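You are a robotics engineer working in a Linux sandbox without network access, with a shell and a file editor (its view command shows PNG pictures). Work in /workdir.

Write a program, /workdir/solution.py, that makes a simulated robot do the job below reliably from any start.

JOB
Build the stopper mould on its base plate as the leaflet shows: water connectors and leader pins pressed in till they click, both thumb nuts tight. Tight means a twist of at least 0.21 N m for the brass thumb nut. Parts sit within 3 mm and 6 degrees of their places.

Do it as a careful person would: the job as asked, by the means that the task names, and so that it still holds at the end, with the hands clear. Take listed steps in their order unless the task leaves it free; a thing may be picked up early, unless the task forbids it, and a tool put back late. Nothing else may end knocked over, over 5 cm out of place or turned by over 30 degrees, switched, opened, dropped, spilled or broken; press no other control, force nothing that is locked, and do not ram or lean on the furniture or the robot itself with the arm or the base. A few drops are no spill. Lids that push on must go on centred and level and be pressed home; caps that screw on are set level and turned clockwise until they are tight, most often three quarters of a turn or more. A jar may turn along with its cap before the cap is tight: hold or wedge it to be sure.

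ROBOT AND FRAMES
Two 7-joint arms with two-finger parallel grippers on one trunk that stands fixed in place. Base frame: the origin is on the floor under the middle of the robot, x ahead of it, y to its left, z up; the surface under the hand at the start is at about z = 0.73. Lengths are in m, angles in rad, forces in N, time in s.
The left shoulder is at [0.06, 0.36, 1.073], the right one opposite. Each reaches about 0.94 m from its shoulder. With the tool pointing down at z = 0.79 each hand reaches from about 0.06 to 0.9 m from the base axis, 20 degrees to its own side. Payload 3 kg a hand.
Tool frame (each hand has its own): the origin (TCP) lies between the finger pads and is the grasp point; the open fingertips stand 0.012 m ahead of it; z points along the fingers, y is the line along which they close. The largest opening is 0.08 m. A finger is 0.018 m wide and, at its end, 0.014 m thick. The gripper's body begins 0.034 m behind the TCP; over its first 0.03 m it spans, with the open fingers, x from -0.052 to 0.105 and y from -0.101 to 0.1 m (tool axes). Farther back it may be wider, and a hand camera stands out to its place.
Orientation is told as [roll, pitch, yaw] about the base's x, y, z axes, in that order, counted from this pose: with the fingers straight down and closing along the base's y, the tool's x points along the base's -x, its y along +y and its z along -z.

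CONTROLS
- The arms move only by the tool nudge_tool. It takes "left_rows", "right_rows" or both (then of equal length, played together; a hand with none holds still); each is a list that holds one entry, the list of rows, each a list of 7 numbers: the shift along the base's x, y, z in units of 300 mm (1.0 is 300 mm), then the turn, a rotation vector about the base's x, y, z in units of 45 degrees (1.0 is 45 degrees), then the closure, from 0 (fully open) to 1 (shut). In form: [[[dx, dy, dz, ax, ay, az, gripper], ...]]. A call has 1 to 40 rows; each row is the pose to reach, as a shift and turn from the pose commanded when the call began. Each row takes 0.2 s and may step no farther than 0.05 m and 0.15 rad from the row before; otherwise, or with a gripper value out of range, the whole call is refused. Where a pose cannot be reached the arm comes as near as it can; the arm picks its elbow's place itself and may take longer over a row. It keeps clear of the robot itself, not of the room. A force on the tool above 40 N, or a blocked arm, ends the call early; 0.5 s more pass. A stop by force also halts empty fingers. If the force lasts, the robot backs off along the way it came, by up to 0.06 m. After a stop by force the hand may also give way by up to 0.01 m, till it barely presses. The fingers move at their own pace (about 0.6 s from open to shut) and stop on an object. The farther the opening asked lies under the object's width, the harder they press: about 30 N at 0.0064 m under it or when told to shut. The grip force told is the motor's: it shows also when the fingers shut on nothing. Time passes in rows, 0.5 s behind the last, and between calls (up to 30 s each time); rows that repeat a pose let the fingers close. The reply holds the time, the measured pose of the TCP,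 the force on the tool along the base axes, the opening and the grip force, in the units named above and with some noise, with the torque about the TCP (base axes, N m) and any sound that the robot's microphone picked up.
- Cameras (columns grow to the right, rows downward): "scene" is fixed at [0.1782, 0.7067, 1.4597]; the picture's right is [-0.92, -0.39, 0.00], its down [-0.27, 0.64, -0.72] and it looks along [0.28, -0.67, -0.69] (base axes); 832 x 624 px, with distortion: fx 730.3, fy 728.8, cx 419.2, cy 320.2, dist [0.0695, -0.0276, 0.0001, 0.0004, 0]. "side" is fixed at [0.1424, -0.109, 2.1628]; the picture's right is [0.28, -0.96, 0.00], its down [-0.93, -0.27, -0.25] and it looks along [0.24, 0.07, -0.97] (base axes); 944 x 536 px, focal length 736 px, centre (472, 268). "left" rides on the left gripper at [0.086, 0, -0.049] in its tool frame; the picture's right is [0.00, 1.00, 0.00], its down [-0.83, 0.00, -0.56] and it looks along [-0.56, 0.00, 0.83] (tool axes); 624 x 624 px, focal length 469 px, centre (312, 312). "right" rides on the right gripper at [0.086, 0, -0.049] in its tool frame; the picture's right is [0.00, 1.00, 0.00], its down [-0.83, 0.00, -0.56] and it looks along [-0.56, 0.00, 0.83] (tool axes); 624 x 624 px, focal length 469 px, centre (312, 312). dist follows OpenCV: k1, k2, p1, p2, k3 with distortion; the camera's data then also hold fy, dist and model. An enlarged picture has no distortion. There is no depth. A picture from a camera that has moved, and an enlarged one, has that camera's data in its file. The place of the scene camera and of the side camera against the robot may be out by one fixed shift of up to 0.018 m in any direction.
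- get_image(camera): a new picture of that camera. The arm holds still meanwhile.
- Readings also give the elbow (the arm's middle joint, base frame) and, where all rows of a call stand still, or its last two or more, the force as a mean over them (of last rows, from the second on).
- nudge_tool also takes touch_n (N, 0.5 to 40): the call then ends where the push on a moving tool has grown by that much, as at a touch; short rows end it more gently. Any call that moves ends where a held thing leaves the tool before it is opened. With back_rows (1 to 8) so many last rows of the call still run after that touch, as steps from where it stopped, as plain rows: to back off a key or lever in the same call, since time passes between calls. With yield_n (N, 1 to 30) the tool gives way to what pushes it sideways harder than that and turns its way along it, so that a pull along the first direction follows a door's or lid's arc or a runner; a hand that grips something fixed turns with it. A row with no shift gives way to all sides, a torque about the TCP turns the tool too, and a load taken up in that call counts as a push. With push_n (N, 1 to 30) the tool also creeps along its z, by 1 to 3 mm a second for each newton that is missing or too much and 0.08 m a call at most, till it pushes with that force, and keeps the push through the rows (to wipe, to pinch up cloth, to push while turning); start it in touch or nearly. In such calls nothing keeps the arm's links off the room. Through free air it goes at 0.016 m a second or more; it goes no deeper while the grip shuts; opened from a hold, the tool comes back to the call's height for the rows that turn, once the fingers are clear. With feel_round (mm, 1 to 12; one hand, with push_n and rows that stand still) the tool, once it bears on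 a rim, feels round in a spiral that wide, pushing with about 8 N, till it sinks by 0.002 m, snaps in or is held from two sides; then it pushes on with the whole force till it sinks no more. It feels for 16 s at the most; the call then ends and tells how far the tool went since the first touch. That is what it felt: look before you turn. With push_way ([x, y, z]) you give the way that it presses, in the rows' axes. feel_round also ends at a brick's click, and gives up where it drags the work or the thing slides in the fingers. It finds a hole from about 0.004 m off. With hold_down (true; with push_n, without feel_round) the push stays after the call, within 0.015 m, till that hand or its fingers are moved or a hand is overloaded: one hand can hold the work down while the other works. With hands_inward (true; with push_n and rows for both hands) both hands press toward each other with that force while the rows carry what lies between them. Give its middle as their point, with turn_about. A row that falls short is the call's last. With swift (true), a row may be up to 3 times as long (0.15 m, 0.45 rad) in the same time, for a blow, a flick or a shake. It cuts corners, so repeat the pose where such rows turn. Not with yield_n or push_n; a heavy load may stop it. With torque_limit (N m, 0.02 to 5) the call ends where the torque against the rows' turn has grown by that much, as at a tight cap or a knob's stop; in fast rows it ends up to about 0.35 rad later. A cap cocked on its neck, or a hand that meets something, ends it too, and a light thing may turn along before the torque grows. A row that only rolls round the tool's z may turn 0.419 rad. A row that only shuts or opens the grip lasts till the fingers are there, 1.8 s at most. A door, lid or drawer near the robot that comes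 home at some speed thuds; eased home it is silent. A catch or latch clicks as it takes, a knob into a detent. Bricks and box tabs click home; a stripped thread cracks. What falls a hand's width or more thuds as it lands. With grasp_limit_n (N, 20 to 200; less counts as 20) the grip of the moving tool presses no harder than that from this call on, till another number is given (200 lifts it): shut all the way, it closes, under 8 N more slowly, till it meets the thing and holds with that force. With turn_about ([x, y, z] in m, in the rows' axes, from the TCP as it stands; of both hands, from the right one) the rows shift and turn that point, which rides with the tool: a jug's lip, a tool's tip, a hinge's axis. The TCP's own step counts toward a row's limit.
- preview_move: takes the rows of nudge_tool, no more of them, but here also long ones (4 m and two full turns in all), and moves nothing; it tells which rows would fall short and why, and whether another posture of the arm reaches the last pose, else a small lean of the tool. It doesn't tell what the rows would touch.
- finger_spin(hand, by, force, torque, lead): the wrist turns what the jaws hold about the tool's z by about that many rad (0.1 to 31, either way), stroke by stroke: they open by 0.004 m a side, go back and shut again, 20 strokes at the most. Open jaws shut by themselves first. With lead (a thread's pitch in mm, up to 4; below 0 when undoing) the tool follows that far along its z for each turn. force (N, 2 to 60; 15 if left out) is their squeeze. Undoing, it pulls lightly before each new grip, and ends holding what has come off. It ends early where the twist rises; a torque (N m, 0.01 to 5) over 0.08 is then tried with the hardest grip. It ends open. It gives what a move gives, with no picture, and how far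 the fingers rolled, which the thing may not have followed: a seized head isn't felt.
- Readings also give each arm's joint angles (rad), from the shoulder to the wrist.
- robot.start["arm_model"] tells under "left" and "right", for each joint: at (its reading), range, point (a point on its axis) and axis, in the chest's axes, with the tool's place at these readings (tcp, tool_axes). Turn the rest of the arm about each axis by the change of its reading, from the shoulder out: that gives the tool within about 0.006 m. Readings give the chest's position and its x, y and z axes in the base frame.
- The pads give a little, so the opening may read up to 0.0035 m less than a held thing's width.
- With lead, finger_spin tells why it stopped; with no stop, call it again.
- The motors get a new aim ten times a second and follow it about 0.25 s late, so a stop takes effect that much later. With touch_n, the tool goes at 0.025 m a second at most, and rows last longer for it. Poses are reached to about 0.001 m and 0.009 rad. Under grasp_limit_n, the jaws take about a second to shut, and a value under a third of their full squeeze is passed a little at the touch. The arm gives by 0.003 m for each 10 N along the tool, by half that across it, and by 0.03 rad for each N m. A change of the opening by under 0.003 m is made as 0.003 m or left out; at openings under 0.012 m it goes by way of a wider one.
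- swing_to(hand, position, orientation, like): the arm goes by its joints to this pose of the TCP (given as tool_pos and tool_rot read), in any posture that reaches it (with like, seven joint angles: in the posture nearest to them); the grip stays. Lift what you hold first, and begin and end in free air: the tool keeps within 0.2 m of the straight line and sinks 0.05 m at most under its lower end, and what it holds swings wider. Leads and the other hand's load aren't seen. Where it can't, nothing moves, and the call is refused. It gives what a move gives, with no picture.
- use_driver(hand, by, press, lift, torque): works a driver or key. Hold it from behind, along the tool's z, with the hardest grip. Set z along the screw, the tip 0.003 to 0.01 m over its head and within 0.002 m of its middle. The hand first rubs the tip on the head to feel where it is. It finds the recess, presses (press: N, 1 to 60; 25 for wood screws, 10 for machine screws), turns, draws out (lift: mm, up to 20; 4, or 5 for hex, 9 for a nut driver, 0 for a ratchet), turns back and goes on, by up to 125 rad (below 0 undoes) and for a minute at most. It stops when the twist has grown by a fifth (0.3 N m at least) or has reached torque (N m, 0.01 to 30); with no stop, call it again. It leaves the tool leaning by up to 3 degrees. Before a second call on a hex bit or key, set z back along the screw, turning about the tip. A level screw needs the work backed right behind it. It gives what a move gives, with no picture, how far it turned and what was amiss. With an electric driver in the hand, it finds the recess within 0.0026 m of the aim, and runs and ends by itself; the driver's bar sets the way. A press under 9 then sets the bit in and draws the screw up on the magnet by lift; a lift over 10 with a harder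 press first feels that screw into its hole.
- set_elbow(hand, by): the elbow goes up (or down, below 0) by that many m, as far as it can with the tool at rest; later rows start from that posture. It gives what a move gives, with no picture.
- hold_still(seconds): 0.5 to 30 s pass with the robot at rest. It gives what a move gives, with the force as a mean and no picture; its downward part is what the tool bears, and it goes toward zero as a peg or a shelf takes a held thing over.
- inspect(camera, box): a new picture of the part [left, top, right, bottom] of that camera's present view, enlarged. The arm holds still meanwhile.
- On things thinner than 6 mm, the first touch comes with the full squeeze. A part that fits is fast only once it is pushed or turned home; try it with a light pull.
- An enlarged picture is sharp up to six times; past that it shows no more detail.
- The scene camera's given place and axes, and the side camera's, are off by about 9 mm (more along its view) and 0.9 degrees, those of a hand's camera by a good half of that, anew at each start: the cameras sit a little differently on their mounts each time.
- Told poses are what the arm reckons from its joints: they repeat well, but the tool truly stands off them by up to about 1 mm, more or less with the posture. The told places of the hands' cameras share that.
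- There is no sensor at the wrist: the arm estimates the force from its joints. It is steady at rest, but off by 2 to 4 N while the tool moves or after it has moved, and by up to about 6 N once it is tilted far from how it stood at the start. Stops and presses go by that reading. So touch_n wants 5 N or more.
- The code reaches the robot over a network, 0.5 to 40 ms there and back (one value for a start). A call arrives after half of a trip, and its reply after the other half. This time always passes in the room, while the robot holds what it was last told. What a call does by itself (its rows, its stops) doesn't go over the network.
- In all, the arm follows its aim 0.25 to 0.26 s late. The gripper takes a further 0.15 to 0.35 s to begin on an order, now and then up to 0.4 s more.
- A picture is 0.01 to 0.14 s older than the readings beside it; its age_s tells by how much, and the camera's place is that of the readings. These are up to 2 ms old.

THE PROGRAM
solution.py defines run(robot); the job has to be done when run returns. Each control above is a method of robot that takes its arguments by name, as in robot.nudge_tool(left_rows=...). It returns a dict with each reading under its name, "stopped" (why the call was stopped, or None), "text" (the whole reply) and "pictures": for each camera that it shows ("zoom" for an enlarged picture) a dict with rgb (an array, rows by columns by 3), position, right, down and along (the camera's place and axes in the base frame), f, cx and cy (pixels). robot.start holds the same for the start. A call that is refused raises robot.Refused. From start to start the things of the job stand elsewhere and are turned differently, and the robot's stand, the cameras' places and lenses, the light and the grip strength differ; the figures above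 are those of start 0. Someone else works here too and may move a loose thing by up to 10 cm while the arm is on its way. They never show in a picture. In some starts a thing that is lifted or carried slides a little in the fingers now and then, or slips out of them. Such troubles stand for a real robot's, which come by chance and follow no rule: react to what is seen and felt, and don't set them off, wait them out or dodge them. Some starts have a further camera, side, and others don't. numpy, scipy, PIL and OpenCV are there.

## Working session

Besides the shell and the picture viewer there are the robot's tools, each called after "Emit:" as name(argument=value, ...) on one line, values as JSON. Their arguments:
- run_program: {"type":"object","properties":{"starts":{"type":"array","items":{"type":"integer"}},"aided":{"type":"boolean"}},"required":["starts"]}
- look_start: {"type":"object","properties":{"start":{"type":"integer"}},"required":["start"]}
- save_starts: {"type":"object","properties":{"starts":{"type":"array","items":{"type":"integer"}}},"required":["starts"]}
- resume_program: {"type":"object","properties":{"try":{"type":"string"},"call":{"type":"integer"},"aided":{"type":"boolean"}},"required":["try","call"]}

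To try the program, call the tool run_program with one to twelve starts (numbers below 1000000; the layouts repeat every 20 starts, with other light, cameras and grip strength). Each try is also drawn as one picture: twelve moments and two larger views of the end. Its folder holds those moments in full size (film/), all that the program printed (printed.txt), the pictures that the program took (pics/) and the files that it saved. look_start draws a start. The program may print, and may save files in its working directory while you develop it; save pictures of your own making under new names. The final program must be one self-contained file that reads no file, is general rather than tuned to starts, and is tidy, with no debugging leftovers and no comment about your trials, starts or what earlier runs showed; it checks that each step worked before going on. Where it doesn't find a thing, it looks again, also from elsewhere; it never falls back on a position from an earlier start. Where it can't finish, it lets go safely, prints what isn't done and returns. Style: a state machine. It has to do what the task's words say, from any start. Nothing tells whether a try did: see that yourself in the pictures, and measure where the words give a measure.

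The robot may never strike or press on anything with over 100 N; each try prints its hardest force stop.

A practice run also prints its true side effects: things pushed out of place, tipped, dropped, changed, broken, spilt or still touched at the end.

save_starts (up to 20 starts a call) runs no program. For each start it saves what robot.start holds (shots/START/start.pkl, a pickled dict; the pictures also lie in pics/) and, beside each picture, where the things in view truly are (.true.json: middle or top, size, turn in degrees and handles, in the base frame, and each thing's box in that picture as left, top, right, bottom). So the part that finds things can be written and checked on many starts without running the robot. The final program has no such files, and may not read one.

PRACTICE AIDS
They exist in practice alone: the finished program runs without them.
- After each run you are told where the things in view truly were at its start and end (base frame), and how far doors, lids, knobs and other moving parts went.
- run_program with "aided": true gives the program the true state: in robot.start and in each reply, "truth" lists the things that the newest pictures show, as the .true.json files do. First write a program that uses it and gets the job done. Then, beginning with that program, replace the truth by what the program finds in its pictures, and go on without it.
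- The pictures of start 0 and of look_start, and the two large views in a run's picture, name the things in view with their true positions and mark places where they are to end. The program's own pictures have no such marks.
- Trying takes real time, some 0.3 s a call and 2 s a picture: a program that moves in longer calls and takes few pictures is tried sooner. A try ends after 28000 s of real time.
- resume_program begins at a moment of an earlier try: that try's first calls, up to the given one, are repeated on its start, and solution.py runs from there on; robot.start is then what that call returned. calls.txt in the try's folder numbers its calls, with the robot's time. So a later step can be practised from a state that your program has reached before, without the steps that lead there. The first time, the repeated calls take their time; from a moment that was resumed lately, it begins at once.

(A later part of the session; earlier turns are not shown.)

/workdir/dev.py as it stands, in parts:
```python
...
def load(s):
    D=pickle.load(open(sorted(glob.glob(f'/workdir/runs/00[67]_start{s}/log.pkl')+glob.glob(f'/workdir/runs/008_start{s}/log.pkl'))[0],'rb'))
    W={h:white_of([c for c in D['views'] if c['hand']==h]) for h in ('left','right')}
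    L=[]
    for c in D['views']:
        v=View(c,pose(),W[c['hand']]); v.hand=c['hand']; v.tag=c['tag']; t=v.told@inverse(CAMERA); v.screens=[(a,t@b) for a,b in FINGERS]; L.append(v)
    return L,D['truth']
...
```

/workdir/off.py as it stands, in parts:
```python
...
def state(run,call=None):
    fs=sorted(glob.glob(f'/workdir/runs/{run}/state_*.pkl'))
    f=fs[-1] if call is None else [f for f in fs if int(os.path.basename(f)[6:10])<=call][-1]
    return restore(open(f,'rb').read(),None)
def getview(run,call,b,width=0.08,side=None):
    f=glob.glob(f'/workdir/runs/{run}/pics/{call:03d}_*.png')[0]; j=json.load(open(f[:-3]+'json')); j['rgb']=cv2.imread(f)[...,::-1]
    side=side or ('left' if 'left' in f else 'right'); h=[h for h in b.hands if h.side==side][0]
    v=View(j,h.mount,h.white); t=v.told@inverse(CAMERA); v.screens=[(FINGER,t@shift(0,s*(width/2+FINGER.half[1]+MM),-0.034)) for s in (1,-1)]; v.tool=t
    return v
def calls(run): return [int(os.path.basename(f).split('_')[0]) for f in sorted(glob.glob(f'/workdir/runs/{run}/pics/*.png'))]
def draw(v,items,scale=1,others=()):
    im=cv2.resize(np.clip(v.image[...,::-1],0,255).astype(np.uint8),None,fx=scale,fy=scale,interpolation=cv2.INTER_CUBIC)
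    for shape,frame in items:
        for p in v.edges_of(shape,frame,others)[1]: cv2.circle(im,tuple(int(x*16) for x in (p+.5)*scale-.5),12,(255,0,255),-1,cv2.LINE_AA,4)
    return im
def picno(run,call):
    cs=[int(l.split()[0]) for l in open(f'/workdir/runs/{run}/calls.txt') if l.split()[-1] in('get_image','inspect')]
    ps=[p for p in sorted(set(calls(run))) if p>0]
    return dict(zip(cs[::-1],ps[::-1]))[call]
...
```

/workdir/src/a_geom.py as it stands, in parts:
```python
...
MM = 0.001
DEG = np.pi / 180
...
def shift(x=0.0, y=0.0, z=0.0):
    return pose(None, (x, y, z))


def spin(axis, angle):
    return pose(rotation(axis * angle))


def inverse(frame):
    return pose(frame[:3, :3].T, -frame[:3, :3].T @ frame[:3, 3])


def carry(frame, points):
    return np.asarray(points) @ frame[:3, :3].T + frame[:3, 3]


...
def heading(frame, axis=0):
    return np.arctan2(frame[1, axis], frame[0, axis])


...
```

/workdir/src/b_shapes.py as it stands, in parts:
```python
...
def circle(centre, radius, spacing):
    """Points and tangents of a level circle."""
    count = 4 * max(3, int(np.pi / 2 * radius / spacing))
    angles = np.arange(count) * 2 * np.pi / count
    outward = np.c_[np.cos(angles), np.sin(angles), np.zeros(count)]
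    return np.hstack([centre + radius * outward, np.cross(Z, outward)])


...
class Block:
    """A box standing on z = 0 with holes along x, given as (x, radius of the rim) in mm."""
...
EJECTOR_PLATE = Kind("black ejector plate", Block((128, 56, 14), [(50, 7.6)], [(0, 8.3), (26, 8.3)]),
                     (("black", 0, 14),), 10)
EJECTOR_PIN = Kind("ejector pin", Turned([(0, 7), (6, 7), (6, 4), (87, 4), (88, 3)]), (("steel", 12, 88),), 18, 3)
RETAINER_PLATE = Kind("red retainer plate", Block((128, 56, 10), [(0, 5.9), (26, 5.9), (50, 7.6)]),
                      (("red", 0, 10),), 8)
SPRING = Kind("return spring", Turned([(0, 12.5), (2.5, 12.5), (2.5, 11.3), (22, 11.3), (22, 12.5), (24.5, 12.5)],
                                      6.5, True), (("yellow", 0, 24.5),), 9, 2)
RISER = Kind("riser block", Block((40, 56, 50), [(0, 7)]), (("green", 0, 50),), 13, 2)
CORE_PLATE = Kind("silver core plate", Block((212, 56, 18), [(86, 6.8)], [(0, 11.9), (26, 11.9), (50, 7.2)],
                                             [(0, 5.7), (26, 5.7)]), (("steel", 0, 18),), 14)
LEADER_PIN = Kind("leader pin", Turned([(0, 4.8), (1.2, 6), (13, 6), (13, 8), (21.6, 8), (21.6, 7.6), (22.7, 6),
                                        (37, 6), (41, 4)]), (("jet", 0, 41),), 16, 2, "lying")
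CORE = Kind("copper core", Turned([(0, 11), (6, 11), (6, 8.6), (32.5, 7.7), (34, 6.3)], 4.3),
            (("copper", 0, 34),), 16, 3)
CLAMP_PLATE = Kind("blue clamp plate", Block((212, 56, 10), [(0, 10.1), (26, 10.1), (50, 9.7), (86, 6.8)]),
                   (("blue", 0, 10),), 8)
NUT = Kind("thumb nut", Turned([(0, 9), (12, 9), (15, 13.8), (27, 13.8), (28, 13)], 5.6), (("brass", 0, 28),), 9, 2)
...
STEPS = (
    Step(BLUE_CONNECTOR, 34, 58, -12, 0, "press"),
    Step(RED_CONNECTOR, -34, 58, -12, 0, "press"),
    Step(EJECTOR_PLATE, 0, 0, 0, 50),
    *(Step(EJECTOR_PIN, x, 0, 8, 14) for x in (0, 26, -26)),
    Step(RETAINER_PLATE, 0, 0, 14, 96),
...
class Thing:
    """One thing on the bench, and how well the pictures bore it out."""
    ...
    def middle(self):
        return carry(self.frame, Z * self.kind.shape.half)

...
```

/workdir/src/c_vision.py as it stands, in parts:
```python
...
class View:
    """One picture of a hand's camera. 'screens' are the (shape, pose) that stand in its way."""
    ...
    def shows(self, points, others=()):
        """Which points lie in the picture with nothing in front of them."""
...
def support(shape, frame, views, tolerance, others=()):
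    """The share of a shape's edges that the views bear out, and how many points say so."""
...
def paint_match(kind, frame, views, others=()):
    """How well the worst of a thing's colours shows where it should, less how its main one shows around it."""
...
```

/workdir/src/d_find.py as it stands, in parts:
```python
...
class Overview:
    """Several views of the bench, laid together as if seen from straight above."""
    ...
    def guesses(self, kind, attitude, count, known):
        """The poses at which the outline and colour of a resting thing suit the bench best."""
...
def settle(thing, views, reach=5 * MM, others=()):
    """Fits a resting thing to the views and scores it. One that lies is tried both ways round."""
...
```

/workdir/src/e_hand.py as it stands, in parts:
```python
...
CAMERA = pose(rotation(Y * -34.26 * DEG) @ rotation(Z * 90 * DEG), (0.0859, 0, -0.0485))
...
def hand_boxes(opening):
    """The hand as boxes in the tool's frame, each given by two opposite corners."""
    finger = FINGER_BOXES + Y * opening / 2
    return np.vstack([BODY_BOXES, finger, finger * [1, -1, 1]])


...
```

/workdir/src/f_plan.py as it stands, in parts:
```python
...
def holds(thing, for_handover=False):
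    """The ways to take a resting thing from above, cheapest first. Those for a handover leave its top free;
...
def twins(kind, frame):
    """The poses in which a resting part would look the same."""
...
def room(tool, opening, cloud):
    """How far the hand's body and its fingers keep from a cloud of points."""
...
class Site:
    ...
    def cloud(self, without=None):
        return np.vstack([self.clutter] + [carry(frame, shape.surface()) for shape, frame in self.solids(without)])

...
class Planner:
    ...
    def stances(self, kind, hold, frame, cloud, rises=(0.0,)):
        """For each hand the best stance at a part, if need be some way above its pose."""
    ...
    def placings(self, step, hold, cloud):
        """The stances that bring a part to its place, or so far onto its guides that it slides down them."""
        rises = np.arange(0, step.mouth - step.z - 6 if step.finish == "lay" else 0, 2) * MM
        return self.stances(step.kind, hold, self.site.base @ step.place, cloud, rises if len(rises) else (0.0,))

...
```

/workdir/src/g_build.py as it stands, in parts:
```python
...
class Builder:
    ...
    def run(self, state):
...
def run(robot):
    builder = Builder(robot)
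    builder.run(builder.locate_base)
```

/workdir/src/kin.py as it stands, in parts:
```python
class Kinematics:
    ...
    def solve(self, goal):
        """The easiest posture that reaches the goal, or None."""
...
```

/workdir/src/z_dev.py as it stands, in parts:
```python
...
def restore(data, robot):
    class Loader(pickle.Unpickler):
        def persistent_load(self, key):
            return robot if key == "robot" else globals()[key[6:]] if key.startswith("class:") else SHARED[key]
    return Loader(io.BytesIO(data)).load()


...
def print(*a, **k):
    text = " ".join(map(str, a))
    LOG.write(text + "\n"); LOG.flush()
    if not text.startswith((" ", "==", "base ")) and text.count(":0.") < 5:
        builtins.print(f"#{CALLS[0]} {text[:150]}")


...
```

View /workdir/v/m1.png

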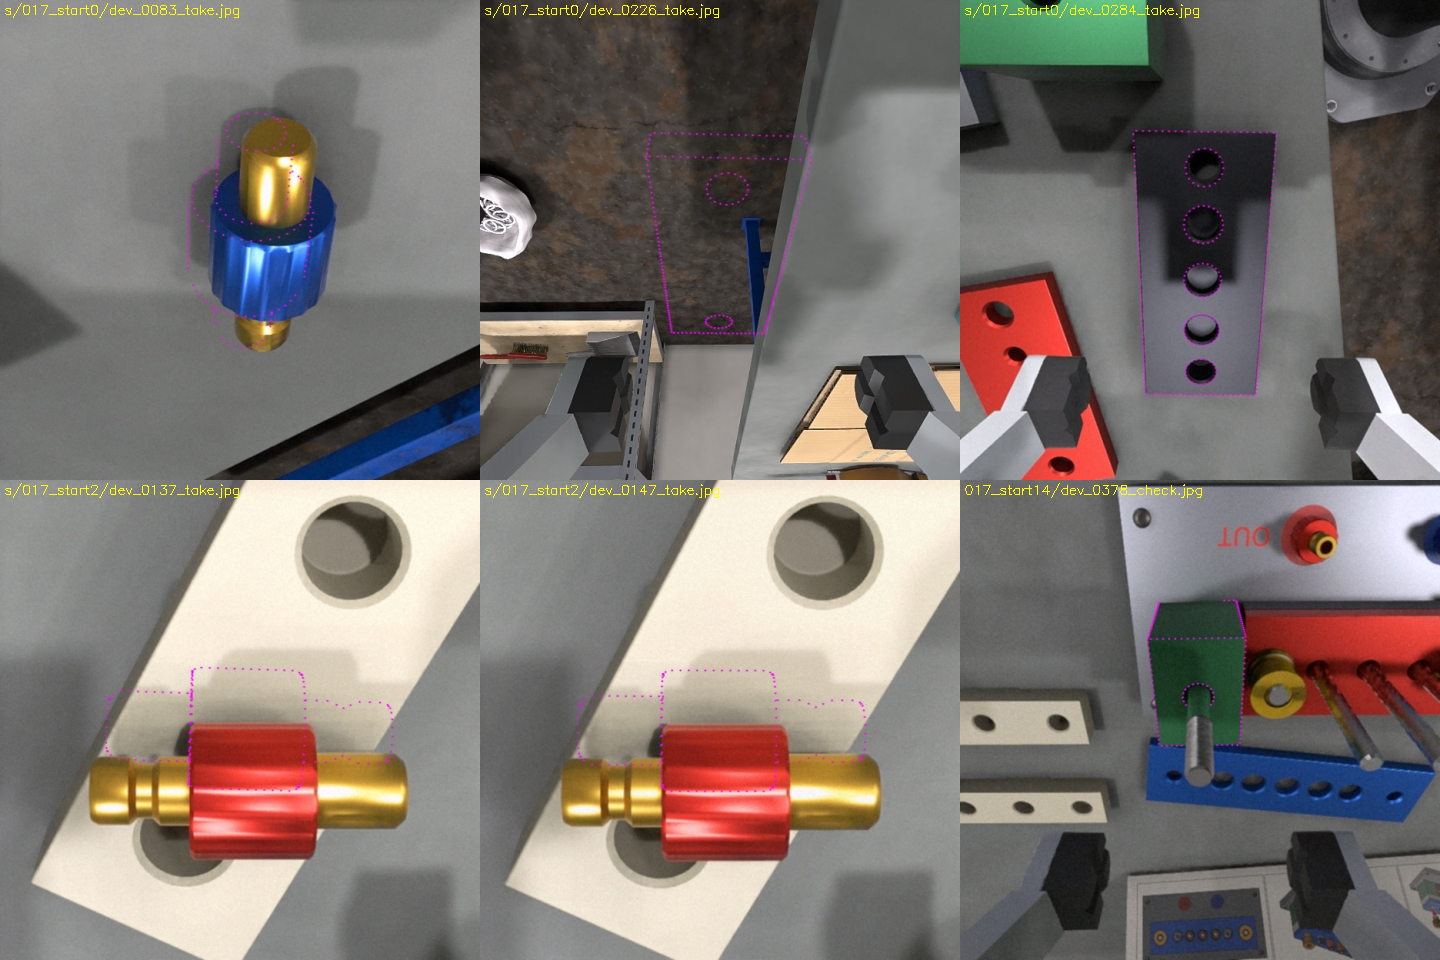

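```bash
cd /workdir && grep -n -A14 "held thing left" runs/017_start11/log.txt | grep -v "^[0-9]*-base" | cut -c1-170 | head -44; echo; grep -n -B3 -A9 "held thing left" runs/017_start14/log.txt | grep -v "^[0-9]*-base"| cut -c1-170 | head -50; grep "^[a-z]*:0\." runs/017_start2/log.txt | head -5; grep "^[a-z]*:0\." runs/017_start0/log.txt | head -8
```

```text
47:    #125 t=214 swing_to right {} z=0.9295 F=[-2.3, -0.1, 0.0] w=0.0027 g=0.1 the held thing left the tool; the commanded pose is now the measured one {'heard': 'thud'}
48:set_aside: the right arm's swing was cut short (stopped (right hand): the held thing left the tool; the commanded pose is now the measured one)
49-  - #125 recover
50-    #126 t=215 nudge_tool right {} z=0.9303 F=[-1.8, -0.5, 0.0] w=0.0 g=30.2  
51-    #127 t=216 nudge_tool right {} z=0.9303 F=[-1.7, -0.3, 0.0] w=0.0081 g=0.1  
52-  - #129 search
54-rrp:0.95 bep:0.94 rb:0.94 rb:0.92 scp:0.89 bcp:0.85 pr:0.80 lp:0.60 ep:0.76 ep:0.70 ep:0.70 lp:0.49 cc:0.64 cc:0.79 tn:0.96 tn:0.92 rs:0.90 rs:0.87 cc:0.74 rc:0.54 lr:
55-== #133 take 1 red connector right>left aside=False
56-    #136 take: score 0.91 moved [-0.8   0.56  0.  ] turn 1.0
57-    #138 t=238 nudge_tool right {'touch_n': 8} z=0.7423 F=[-0.3, 0.1, 1.3] w=0.0259 g=0.1  
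58-    #139 t=239 nudge_tool right {} z=0.7423 F=[-0.4, 0.6, 0.5] w=0.0165 g=41.2  
59-  - #140 hand_over
60-    #146 held: score 0.76 shift [ 1.34 -0.29 -1.09] turn [ 0.01  0.3  -0.1 ]
61-    #148 t=253 nudge_tool left {'touch_n': 8} z=1.0176 F=[2.4, 1.4, -2.7] w=0.0213 g=0.0  
62-    #149 t=255 nudge_tool left {} z=1.0176 F=[1.7, 1.9, -1.9] w=0.0078 g=40.8  
--
326:    #481 t=854 nudge_tool left {} z=0.7888 F=[-0.9, -0.4, 0.6] w=0.0 g=31.7 the held thing left the tool; the commanded pose is now the measured one 
327:take: the left hand was held up (stopped in row 4 (left hand): the held thing left the tool; the commanded pose is now the measured one)
328-  - #481 recover
329-    #483 t=856 nudge_tool left {} z=0.7889 F=[-0.7, -0.5, 0.8] w=0.0081 g=0.1  
330-  - #484 search
332-bcp:0.85 tn:0.94 pr:0.92 tn:0.93 lr:0.90 cc:0.67
333-== #490 take 16 copper core left>left aside=True
334-    #494 take: score 0.77 moved [-0.1   0.19  0.  ] turn 0.2
335-    #496 t=885 nudge_tool left {'touch_n': 8} z=0.7425 F=[-1.2, 0.9, 1.5] w=0.0437 g=0.0  
336-    #497 t=886 nudge_tool left {} z=0.7425 F=[-1.6, 0.9, 1.2] w=0.0335 g=40.7  
337-  - #498 set_aside
338-    #502 t=900 nudge_tool left {'touch_n': 6} z=0.7426 F=[0.0, 0.9, 0.9] w=0.0335 g=40.8  
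339-    #503 t=902 nudge_tool left {} z=0.7425 F=[-0.1, 1.1, 0.5] w=0.0427 g=0.0  
340-  - #504 search

36-    #133 take: score 0.70 moved [ 0.04 -0.95  0.  ] turn 0.9
37-    #135 t=217 nudge_tool right {'touch_n': 8} z=0.7447 F=[-0.1, 1.7, -0.1] w=0.0485 g=0.0  
38-    #136 t=218 nudge_tool right {} z=0.7443 F=[0.1, 1.6, -0.1] w=0.0403 g=26.6  
39:    #137 t=220 nudge_tool right {} z=0.7743 F=[0.5, 1.7, 0.5] w=0.0304 g=0.0 the held thing left the tool; the commanded pose is now the measured one 
40:take: the right hand was held up (stopped in row 4 (right hand): the held thing left the tool; the commanded pose is now the measured one)
41-  - #137 recover
42-    #138 t=221 nudge_tool right {} z=0.7743 F=[0.2, 1.6, 0.3] w=0.0 g=19.9  
43-    #139 t=222 nudge_tool right {} z=0.7743 F=[0.4, 1.7, 0.2] w=0.008 g=0.1  
44-  - #140 search
46-ep:0.67 ep:0.61 ep:0.64 rrp:0.92 bcp:0.86 rb:0.82 lr:0.79 rb:0.82 rs:0.86 tn:0.89 tn:0.88 rs:0.80 cc:0.68 cc:0.68 lp:0.56 lp:0.55 scp:0.80 bep:0.79 pr:0.95 cc:0.84 rc:
47-== #143 take 1 red connector right>right aside=True
48-    #146 take: score 0.85 moved [0.1  0.07 0.  ] turn 0.2
49-    #148 t=239 nudge_tool right {'touch_n': 8} z=0.7442 F=[-1.0, 1.3, 1.8] w=0.049 g=0.1  
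--
198-    #341 t=598 nudge_tool left {'touch_n': 8} z=0.7784 F=[-1.3, 1.5, 0.9] w=0.0481 g=0.1  
199-    #342 t=600 nudge_tool left {} z=0.7781 F=[-1.2, 1.6, 1.1] w=0.0398 g=27.6  
200-  - #343 carry_over
201:    #344 t=602 nudge_tool left {} z=0.8969 F=[-0.1, 2.0, -0.4] w=0.0 g=20.1 the held thing left the tool; the commanded pose is now the measured one 
202:carry_over: the left hand was held up (stopped in row 3 (left hand): the held thing left the tool; the commanded pose is now the measured one)
203-  - #344 recover
204-    #346 t=604 nudge_tool left {} z=0.897 F=[0.1, 2.2, -0.4] w=0.008 g=0.2  
205-  - #347 search
207-bcp:0.86 scp:0.80 lr:0.78 tn:0.84 cc:0.72 cc:0.66 lp:0.59 lp:0.55 pr:0.79 cc:0.61 tn:0.89 rb:0.82
208-== #351 take 10 riser block left>right aside=False
209-    #354 take: score 0.93 moved [-0.56  0.3   0.  ] turn 0.1
210-    #356 t=626 nudge_tool left {'touch_n': 8} z=0.7507 F=[-1.4, 2.1, -1.8] w=0.0639 g=0.1  
211-    #357 t=627 nudge_tool left {} z=0.7505 F=[-0.9, 2.0, -1.6] w=0.0559 g=26.8  
rrp:0.87 bcp:0.86 rb:0.85 bep:0.83 scp:0.80 rb:0.80 lr:0.73 pr:0.69 cc:0.89 rs:0.86 tn:0.86 rs:0.79 cc:0.73 tn:0.73 bc:0.57 cc:0.56 rc:0.51 lp:0.51 lp:0.47 ep:0.66 ep:0.66 ep:0.59
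bcp:0.86 rb:0.85 bep:0.83 scp:0.80 rb:0.80 tn:0.73 cc:0.56 lp:0.47 ep:0.66 ep:0.66 ep:0.59 rrp:0.86 cc:0.80 rs:0.69 tn:0.71 rs:0.73 cc:0.58 rc:0.49 bc:0.50
bcp:0.86 rb:0.85 bep:0.83 scp:0.80 rb:0.80 cc:0.56 rrp:0.86 tn:0.88 lp:0.49 ep:0.54 ep:0.46 ep:0.47 cc:0.87 rs:0.81 tn:0.93 rs:0.89 cc:0.64 rc:0.44 lr:0.56 lp:0.58
bcp:0.86 rb:0.85 bep:0.83 scp:0.80 rb:0.80 rrp:0.86 cc:0.62 tn:0.89 lp:0.52 ep:0.58 ep:0.52 ep:0.54 cc:0.87 rs:0.81 tn:0.93 rs:0.89 cc:0.62 lr:0.54 lp:0.53 rc:0.43
bcp:0.86 rb:0.85 bep:0.83 scp:0.80 rb:0.80 rrp:0.86 cc:0.62 tn:0.91 lp:0.50 ep:0.55 ep:0.49 ep:0.55 cc:0.87 rs:0.78 tn:0.94 rs:0.90 cc:0.64 lr:0.52 lp:0.52 rc:0.42
rb:0.97 bep:0.92 rb:0.91 bcp:0.91 rrp:0.88 lr:0.84 scp:0.84 pr:0.82 rs:0.92 tn:0.91 tn:0.87 rs:0.87 cc:0.86 cc:0.77 lp:0.70 cc:0.69 bc:0.68 rc:0.64 lp:0.63 ep:0.78 ep:0.73 ep:0.76
rb:0.97 bcp:0.91 rrp:0.88 lr:0.84 scp:0.84 pr:0.82 rs:0.92 tn:0.91 tn:0.87 cc:0.77 lp:0.70 cc:0.69 rc:0.64 ep:0.78 ep:0.73 ep:0.76 rb:0.89 rs:0.86 cc:0.86 bc:0.45 lp:0.43
rb:0.97 bcp:0.91 rrp:0.88 lr:0.84 scp:0.84 pr:0.82 rs:0.92 tn:0.91 cc:0.77 lp:0.70 cc:0.69 ep:0.78 ep:0.73 ep:0.76 cc:0.86 tn:0.81 rc:0.72 rb:0.92 rs:0.86
ep:0.78 ep:0.73 ep:0.76 rb:0.95 bcp:0.95 rrp:0.97 lr:0.84 scp:0.85 pr:0.90 rs:0.91 tn:0.92 cc:0.76 lp:0.56 cc:0.75 cc:0.82 tn:0.86 rc:0.62 rb:0.89 rs:0.86 bep:0.91 lp:0.66
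ep:0.78 ep:0.73 ep:0.76 rb:0.95 bcp:0.95 rrp:0.97 lr:0.84 scp:0.85 pr:0.90 rs:0.91 tn:0.92 cc:0.76 lp:0.56 cc:0.75 cc:0.82 tn:0.81 rc:0.68 rb:0.92 rs:0.86 lp:0.58 bc:0.75
ep:0.78 ep:0.73 ep:0.76 rb:0.95 bcp:0.95 rrp:0.97 scp:0.85 pr:0.90 tn:0.81 rb:0.92 lp:0.58 lr:0.69 rs:0.89 tn:0.86 cc:0.72 lp:0.56 cc:0.70 cc:0.75 rs:0.88 rc:0.67 bep:0.41
ep:0.78 ep:0.73 ep:0.76 rb:0.95 bcp:0.95 rrp:0.97 scp:0.85 pr:0.90 tn:0.81 rb:0.92 lp:0.58 lr:0.69 tn:0.86 cc:0.72 lp:0.56 cc:0.70 rs:0.88 rs:0.86 cc:0.73
ep:0.78 ep:0.73 ep:0.76 rb:0.97 bcp:0.89 rrp:0.89 scp:0.89 pr:0.90 tn:0.88 rb:0.97 lp:0.59 lr:0.90 tn:0.91 cc:0.76 lp:0.65 cc:0.66 rs:0.96 rs:0.86 cc:0.78 bep:0.76
```

View /workdir/runs/017_start14/film.png

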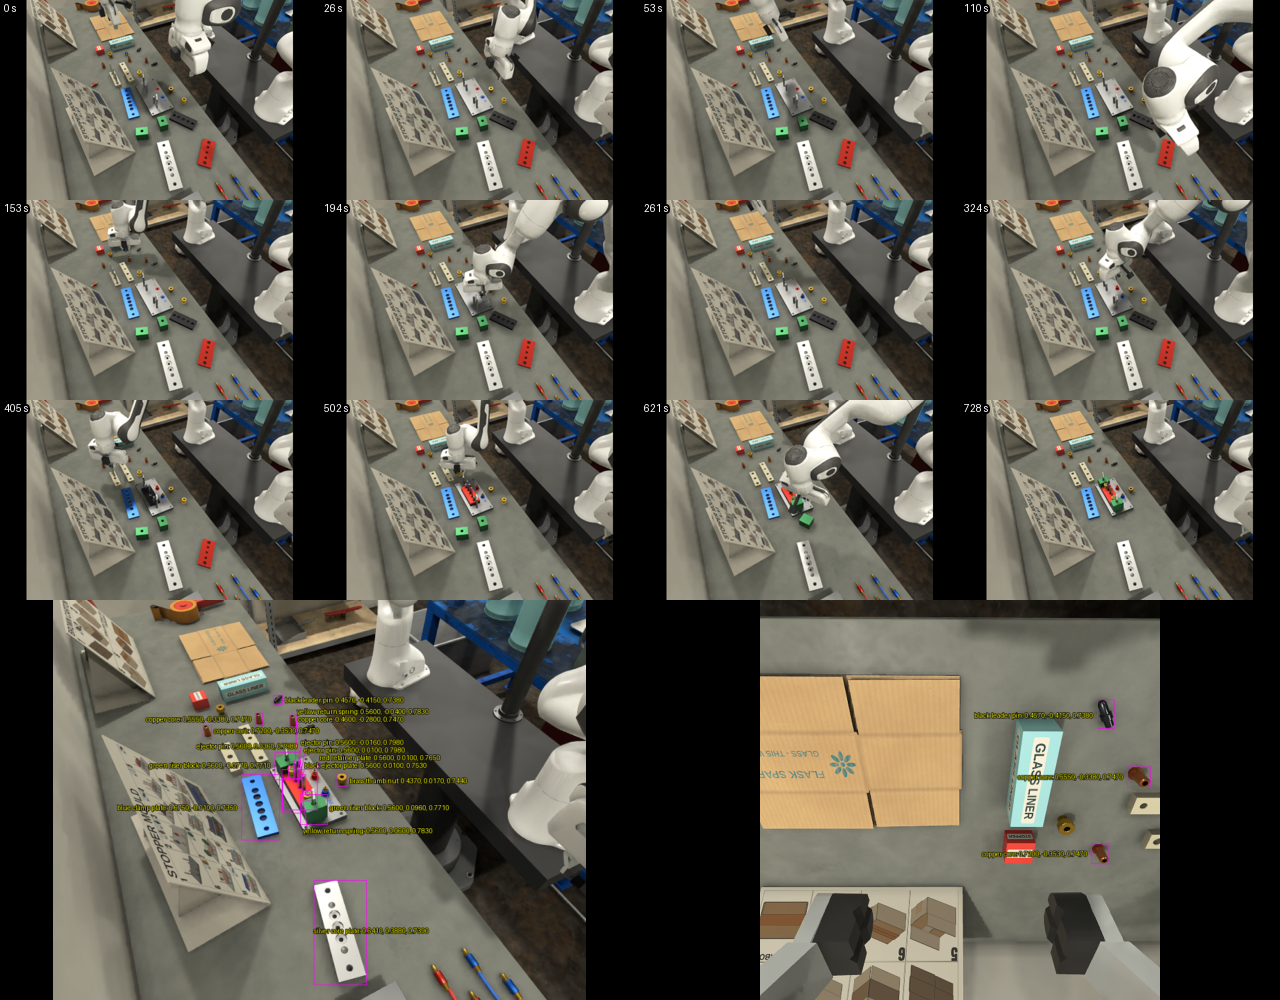

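```bash
cd /workdir && cat >> off.py <<'E'
def ab(k): return ''.join(w[0] for w in k.name.split())
def topview(site,centre,half=0.16,px=480,tools=()):
    im=np.full((px,px,3),40,np.uint8); k=px/2/half
    def P(p): return np.c_[px/2-(p[:,1]-centre[1])*k,px/2-(p[:,0]-centre[0])*k]
    pts=site.cloud(); pts=pts[np.argsort(pts[:,2])]; cols=cv2.applyColorMap(np.uint8(np.clip((pts[:,2]-site.level)*1600,0,255))[:,None],cv2.COLORMAP_TURBO)[:,0]
    for p,c in zip(P(pts),cols): cv2.circle(im,tuple(int(v) for v in p),2,[int(x) for x in c],-1)
    for t in site.things: cv2.putText(im,ab(t.kind),tuple(int(v) for v in P(t.middle[None])[0]),0,0.45,(255,255,255),1)
    for tool,op in tools:
        for lo,hi in hand_boxes(op):
            c=np.array(list(itertools.product(*zip(lo,hi)))); cv2.polylines(im,[cv2.convexHull(P(carry(tool,c)).astype(np.int32))],True,(255,255,255),1)
    return im
E
cat > t.py <<'E'
exec(open('off.py').read())
b=state('017_start14',378); site=b.site; P=b.planner
t=[t for t in site.things if t.kind is CORE_PLATE][0]; print(t.frame); cloud=site.cloud(t); step=STEPS[len(site.built)]
for h in holds(t)[:6]:
    print(h.cost,h.width,[ (np.array(room(tw@h.tool,h.opening,cloud))*1e3, [hd.arm.solve(tw@h.tool) is not None for hd in b.hands]) for tw in twins(t.kind,t.frame)],len(P.stances(t.kind,h,t.frame,cloud)),len(P.placings(step,h,cloud)))
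cv2.imwrite('v/m1.png',topview(site,site.base[:3,3],0.7,900))
E
python3 t.py
```

```text
[[ 0.2  -0.98  0.    0.64]
 [ 0.98  0.2   0.    0.39]
 [ 0.    0.    1.    0.73]
 [ 0.    0.    0.    1.  ]]
0.0 0.056 [(array([6.68, 0.  ], dtype=float32), [True, False]), (array([6.68, 0.  ], dtype=float32), [True, False])] 0 2
1.0 0.056 [(array([2.88, 0.  ], dtype=float32), [True, False]), (array([10.88,  0.  ], dtype=float32), [True, False])] 0 2
1.0 0.056 [(array([10.88,  0.  ], dtype=float32), [True, False]), (array([2.88, 0.  ], dtype=float32), [True, False])] 0 2
1.2499999999999998 0.056 [(array([0., 0.], dtype=float32), [True, False]), (array([8.27, 0.  ], dtype=float32), [True, False])] 0 2
1.2499999999999998 0.056 [(array([8.27, 0.  ], dtype=float32), [True, False]), (array([0., 0.], dtype=float32), [True, False])] 0 2
2.0833333333333335 0.056 [(array([2.88, 0.  ], dtype=float32), [True, False]), (array([10.88,  0.  ], dtype=float32), [True, False])] 0 2
```

View /workdir/v/m1.png

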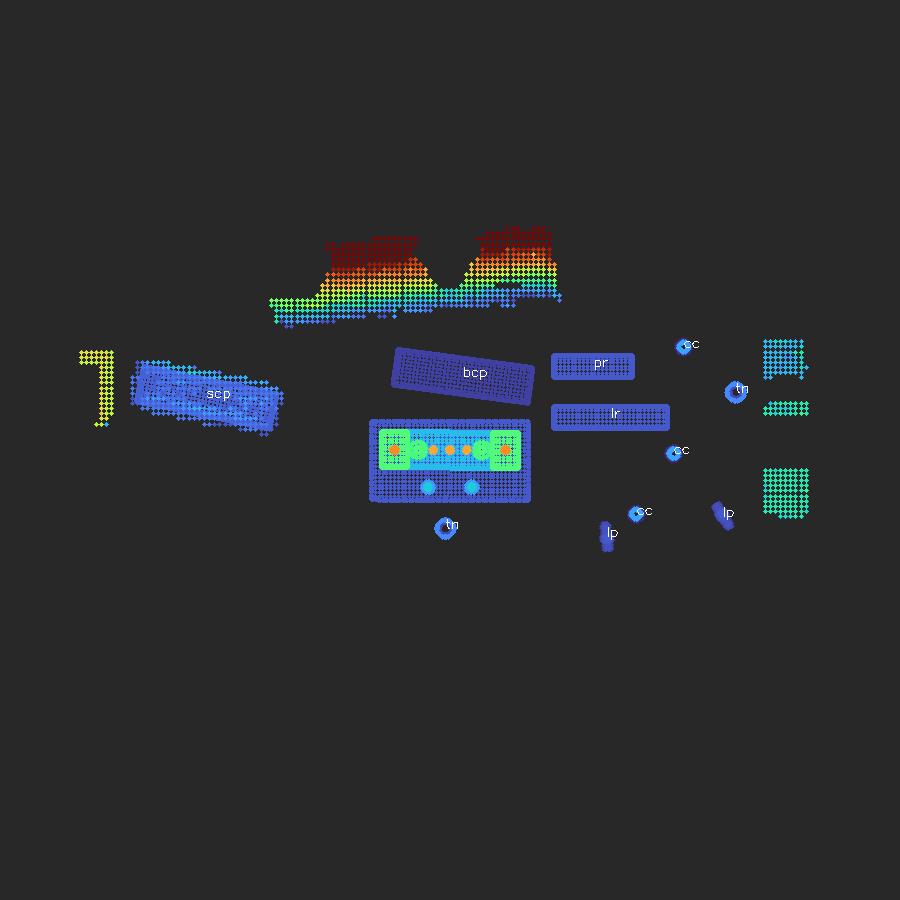

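```bash
cd /workdir
cat > bench.py <<'E'
exec(open('off.py').read())
FINGERS=[(Block((23,27,47)),shift(0,s*0.0545,-0.034)) for s in (1,-1)]
def truth_of(s):
    T={}
    for f in glob.glob(f'/workdir/shots/{s%20}/pics/*.true.json'):
        j=json.load(open(f))
        for t in (j if isinstance(j,list) else j.get('things',[])):
            c=t.get('centre') or t.get('top'); T[(t['name'],tuple(c))]=np.array(c)
    NAMES={'black ejector plate':EJECTOR_PLATE,'red retainer plate':RETAINER_PLATE,'silver core plate':CORE_PLATE,'blue clamp plate':CLAMP_PLATE,'copper core':CORE,'yellow return spring':SPRING,'green riser block':RISER,'black leader pin':LEADER_PIN,'brass thumb nut':NUT,'ejector pin':EJECTOR_PIN}
    return [(NAMES[k[0]],v) for k,v in T.items()]
def survey_of(run):
    """views of the first survey, base"""
    fs=sorted(glob.glob(f'/workdir/runs/{run}/state_*.pkl'))
    if fs:
        i=[k for k,f in enumerate(fs) if f.endswith('_survey.pkl')][0]; c0,c1=(int(os.path.basename(f)[6:10]) for f in fs[i:i+2]); b=restore(open(fs[i],'rb').read(),None)
        cs=[int(l.split()[0]) for l in open(f'/workdir/runs/{run}/calls.txt') if l.split()[-1] in('get_image','inspect')]
        return [getview(run,picno(run,c),b) for c in cs if c0<c<=c1],b.site.base
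    s=int(run.split('start')[1]); D=pickle.load(open(f'/workdir/runs/{run}/log.pkl','rb')); base,m=pickle.load(open(f'/tmp/cal{s}.pkl','rb')); V=[]
    for h in ('left','right'):
        P=[c for c in D['views'] if c['hand']==h]; px=P[0]['rgb'][:450].reshape(-1,3)+1.0; w=np.median(px/px.mean(1,keepdims=True),0)
        for c in P:
            if c['tag']=='survey':
                v=View(c,m[h],w); t=v.told@inverse(CAMERA); v.screens=[(a,t@b) for a,b in FINGERS]; V.append(v)
    return V,base
SETS=['017_start0','017_start2','017_start11','017_start14','015_start1','015_start4']+[os.path.basename(os.path.dirname(f)) for f in sorted(glob.glob('/workdir/runs/00[67]_start*/log.pkl')) if int(f.split('start')[1].split('/')[0]) not in (0,2,11,1,4)]
E
cat > t.py <<'E'
exec(open('bench.py').read())
print(SETS)
V,base=survey_of('017_start14'); T=truth_of(14); level=base[2,3]-0.016
O=Overview(V,level)
c=[v for k,v in T if k is CORE_PLATE][0]; print(c)
for f in O.guesses(CORE_PLATE,'upright',4,[]):
    t=settle(Thing(CORE_PLATE,f),V); print(f[:3,3],heading(f)/DEG,t.score,t.middle)
f=shift(c[0],c[1],level)@spin(Z,-102*DEG)
ims=[]
for v in V:
    if v.shows(c[None])[0]:
        print(np.round(v.eye,2),np.round(support(CORE_PLATE.shape,f,[v],0.7*MM),2),round(paint_match(CORE_PLATE,f,[v]),2),v.level); ims.append(cv2.resize(draw(v,[(CORE_PLATE.shape,f)]),(400,400),interpolation=cv2.INTER_AREA))
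cv2.imwrite('v/m1.png',np.hstack(ims[:4]))
E
python3 t.py
```

```text
['017_start0', '017_start2', '017_start11', '017_start14', '015_start1', '015_start4', '006_start15', '006_start17', '006_start5', '007_start10', '007_start12', '007_start13', '007_start3', '007_start6', '007_start7', '007_start8', '007_start9']
[0.64 0.39 0.74]
[ 0.54 -0.58  0.73] 178.0 0.11992098731148383 [ 0.54 -0.58  0.74]
[ 0.55 -0.58  0.73] 178.0 0.12653557519117742 [ 0.55 -0.58  0.74]
[ 0.51 -0.58  0.73] 0.0 0.13065637619791687 [ 0.51 -0.58  0.74]
[0.64 0.39 0.73] 78.0 0.8443130705285501 [0.64 0.39 0.74]
[0.61 0.39 1.1 ] [  0.96 400.  ] 1.0 111.99999
[0.65 0.43 1.1 ] [  0.95 393.  ] 1.0 104.28135
[0.41 0.39 1.1 ] [  0.73 498.  ] 1.0 113.964905
[0.45 0.43 1.1 ] [  0.7 498. ] 1.0 114.947365
[0.45 0.17 1.1 ] [  0.55 324.  ] 1.0 128.29283
```

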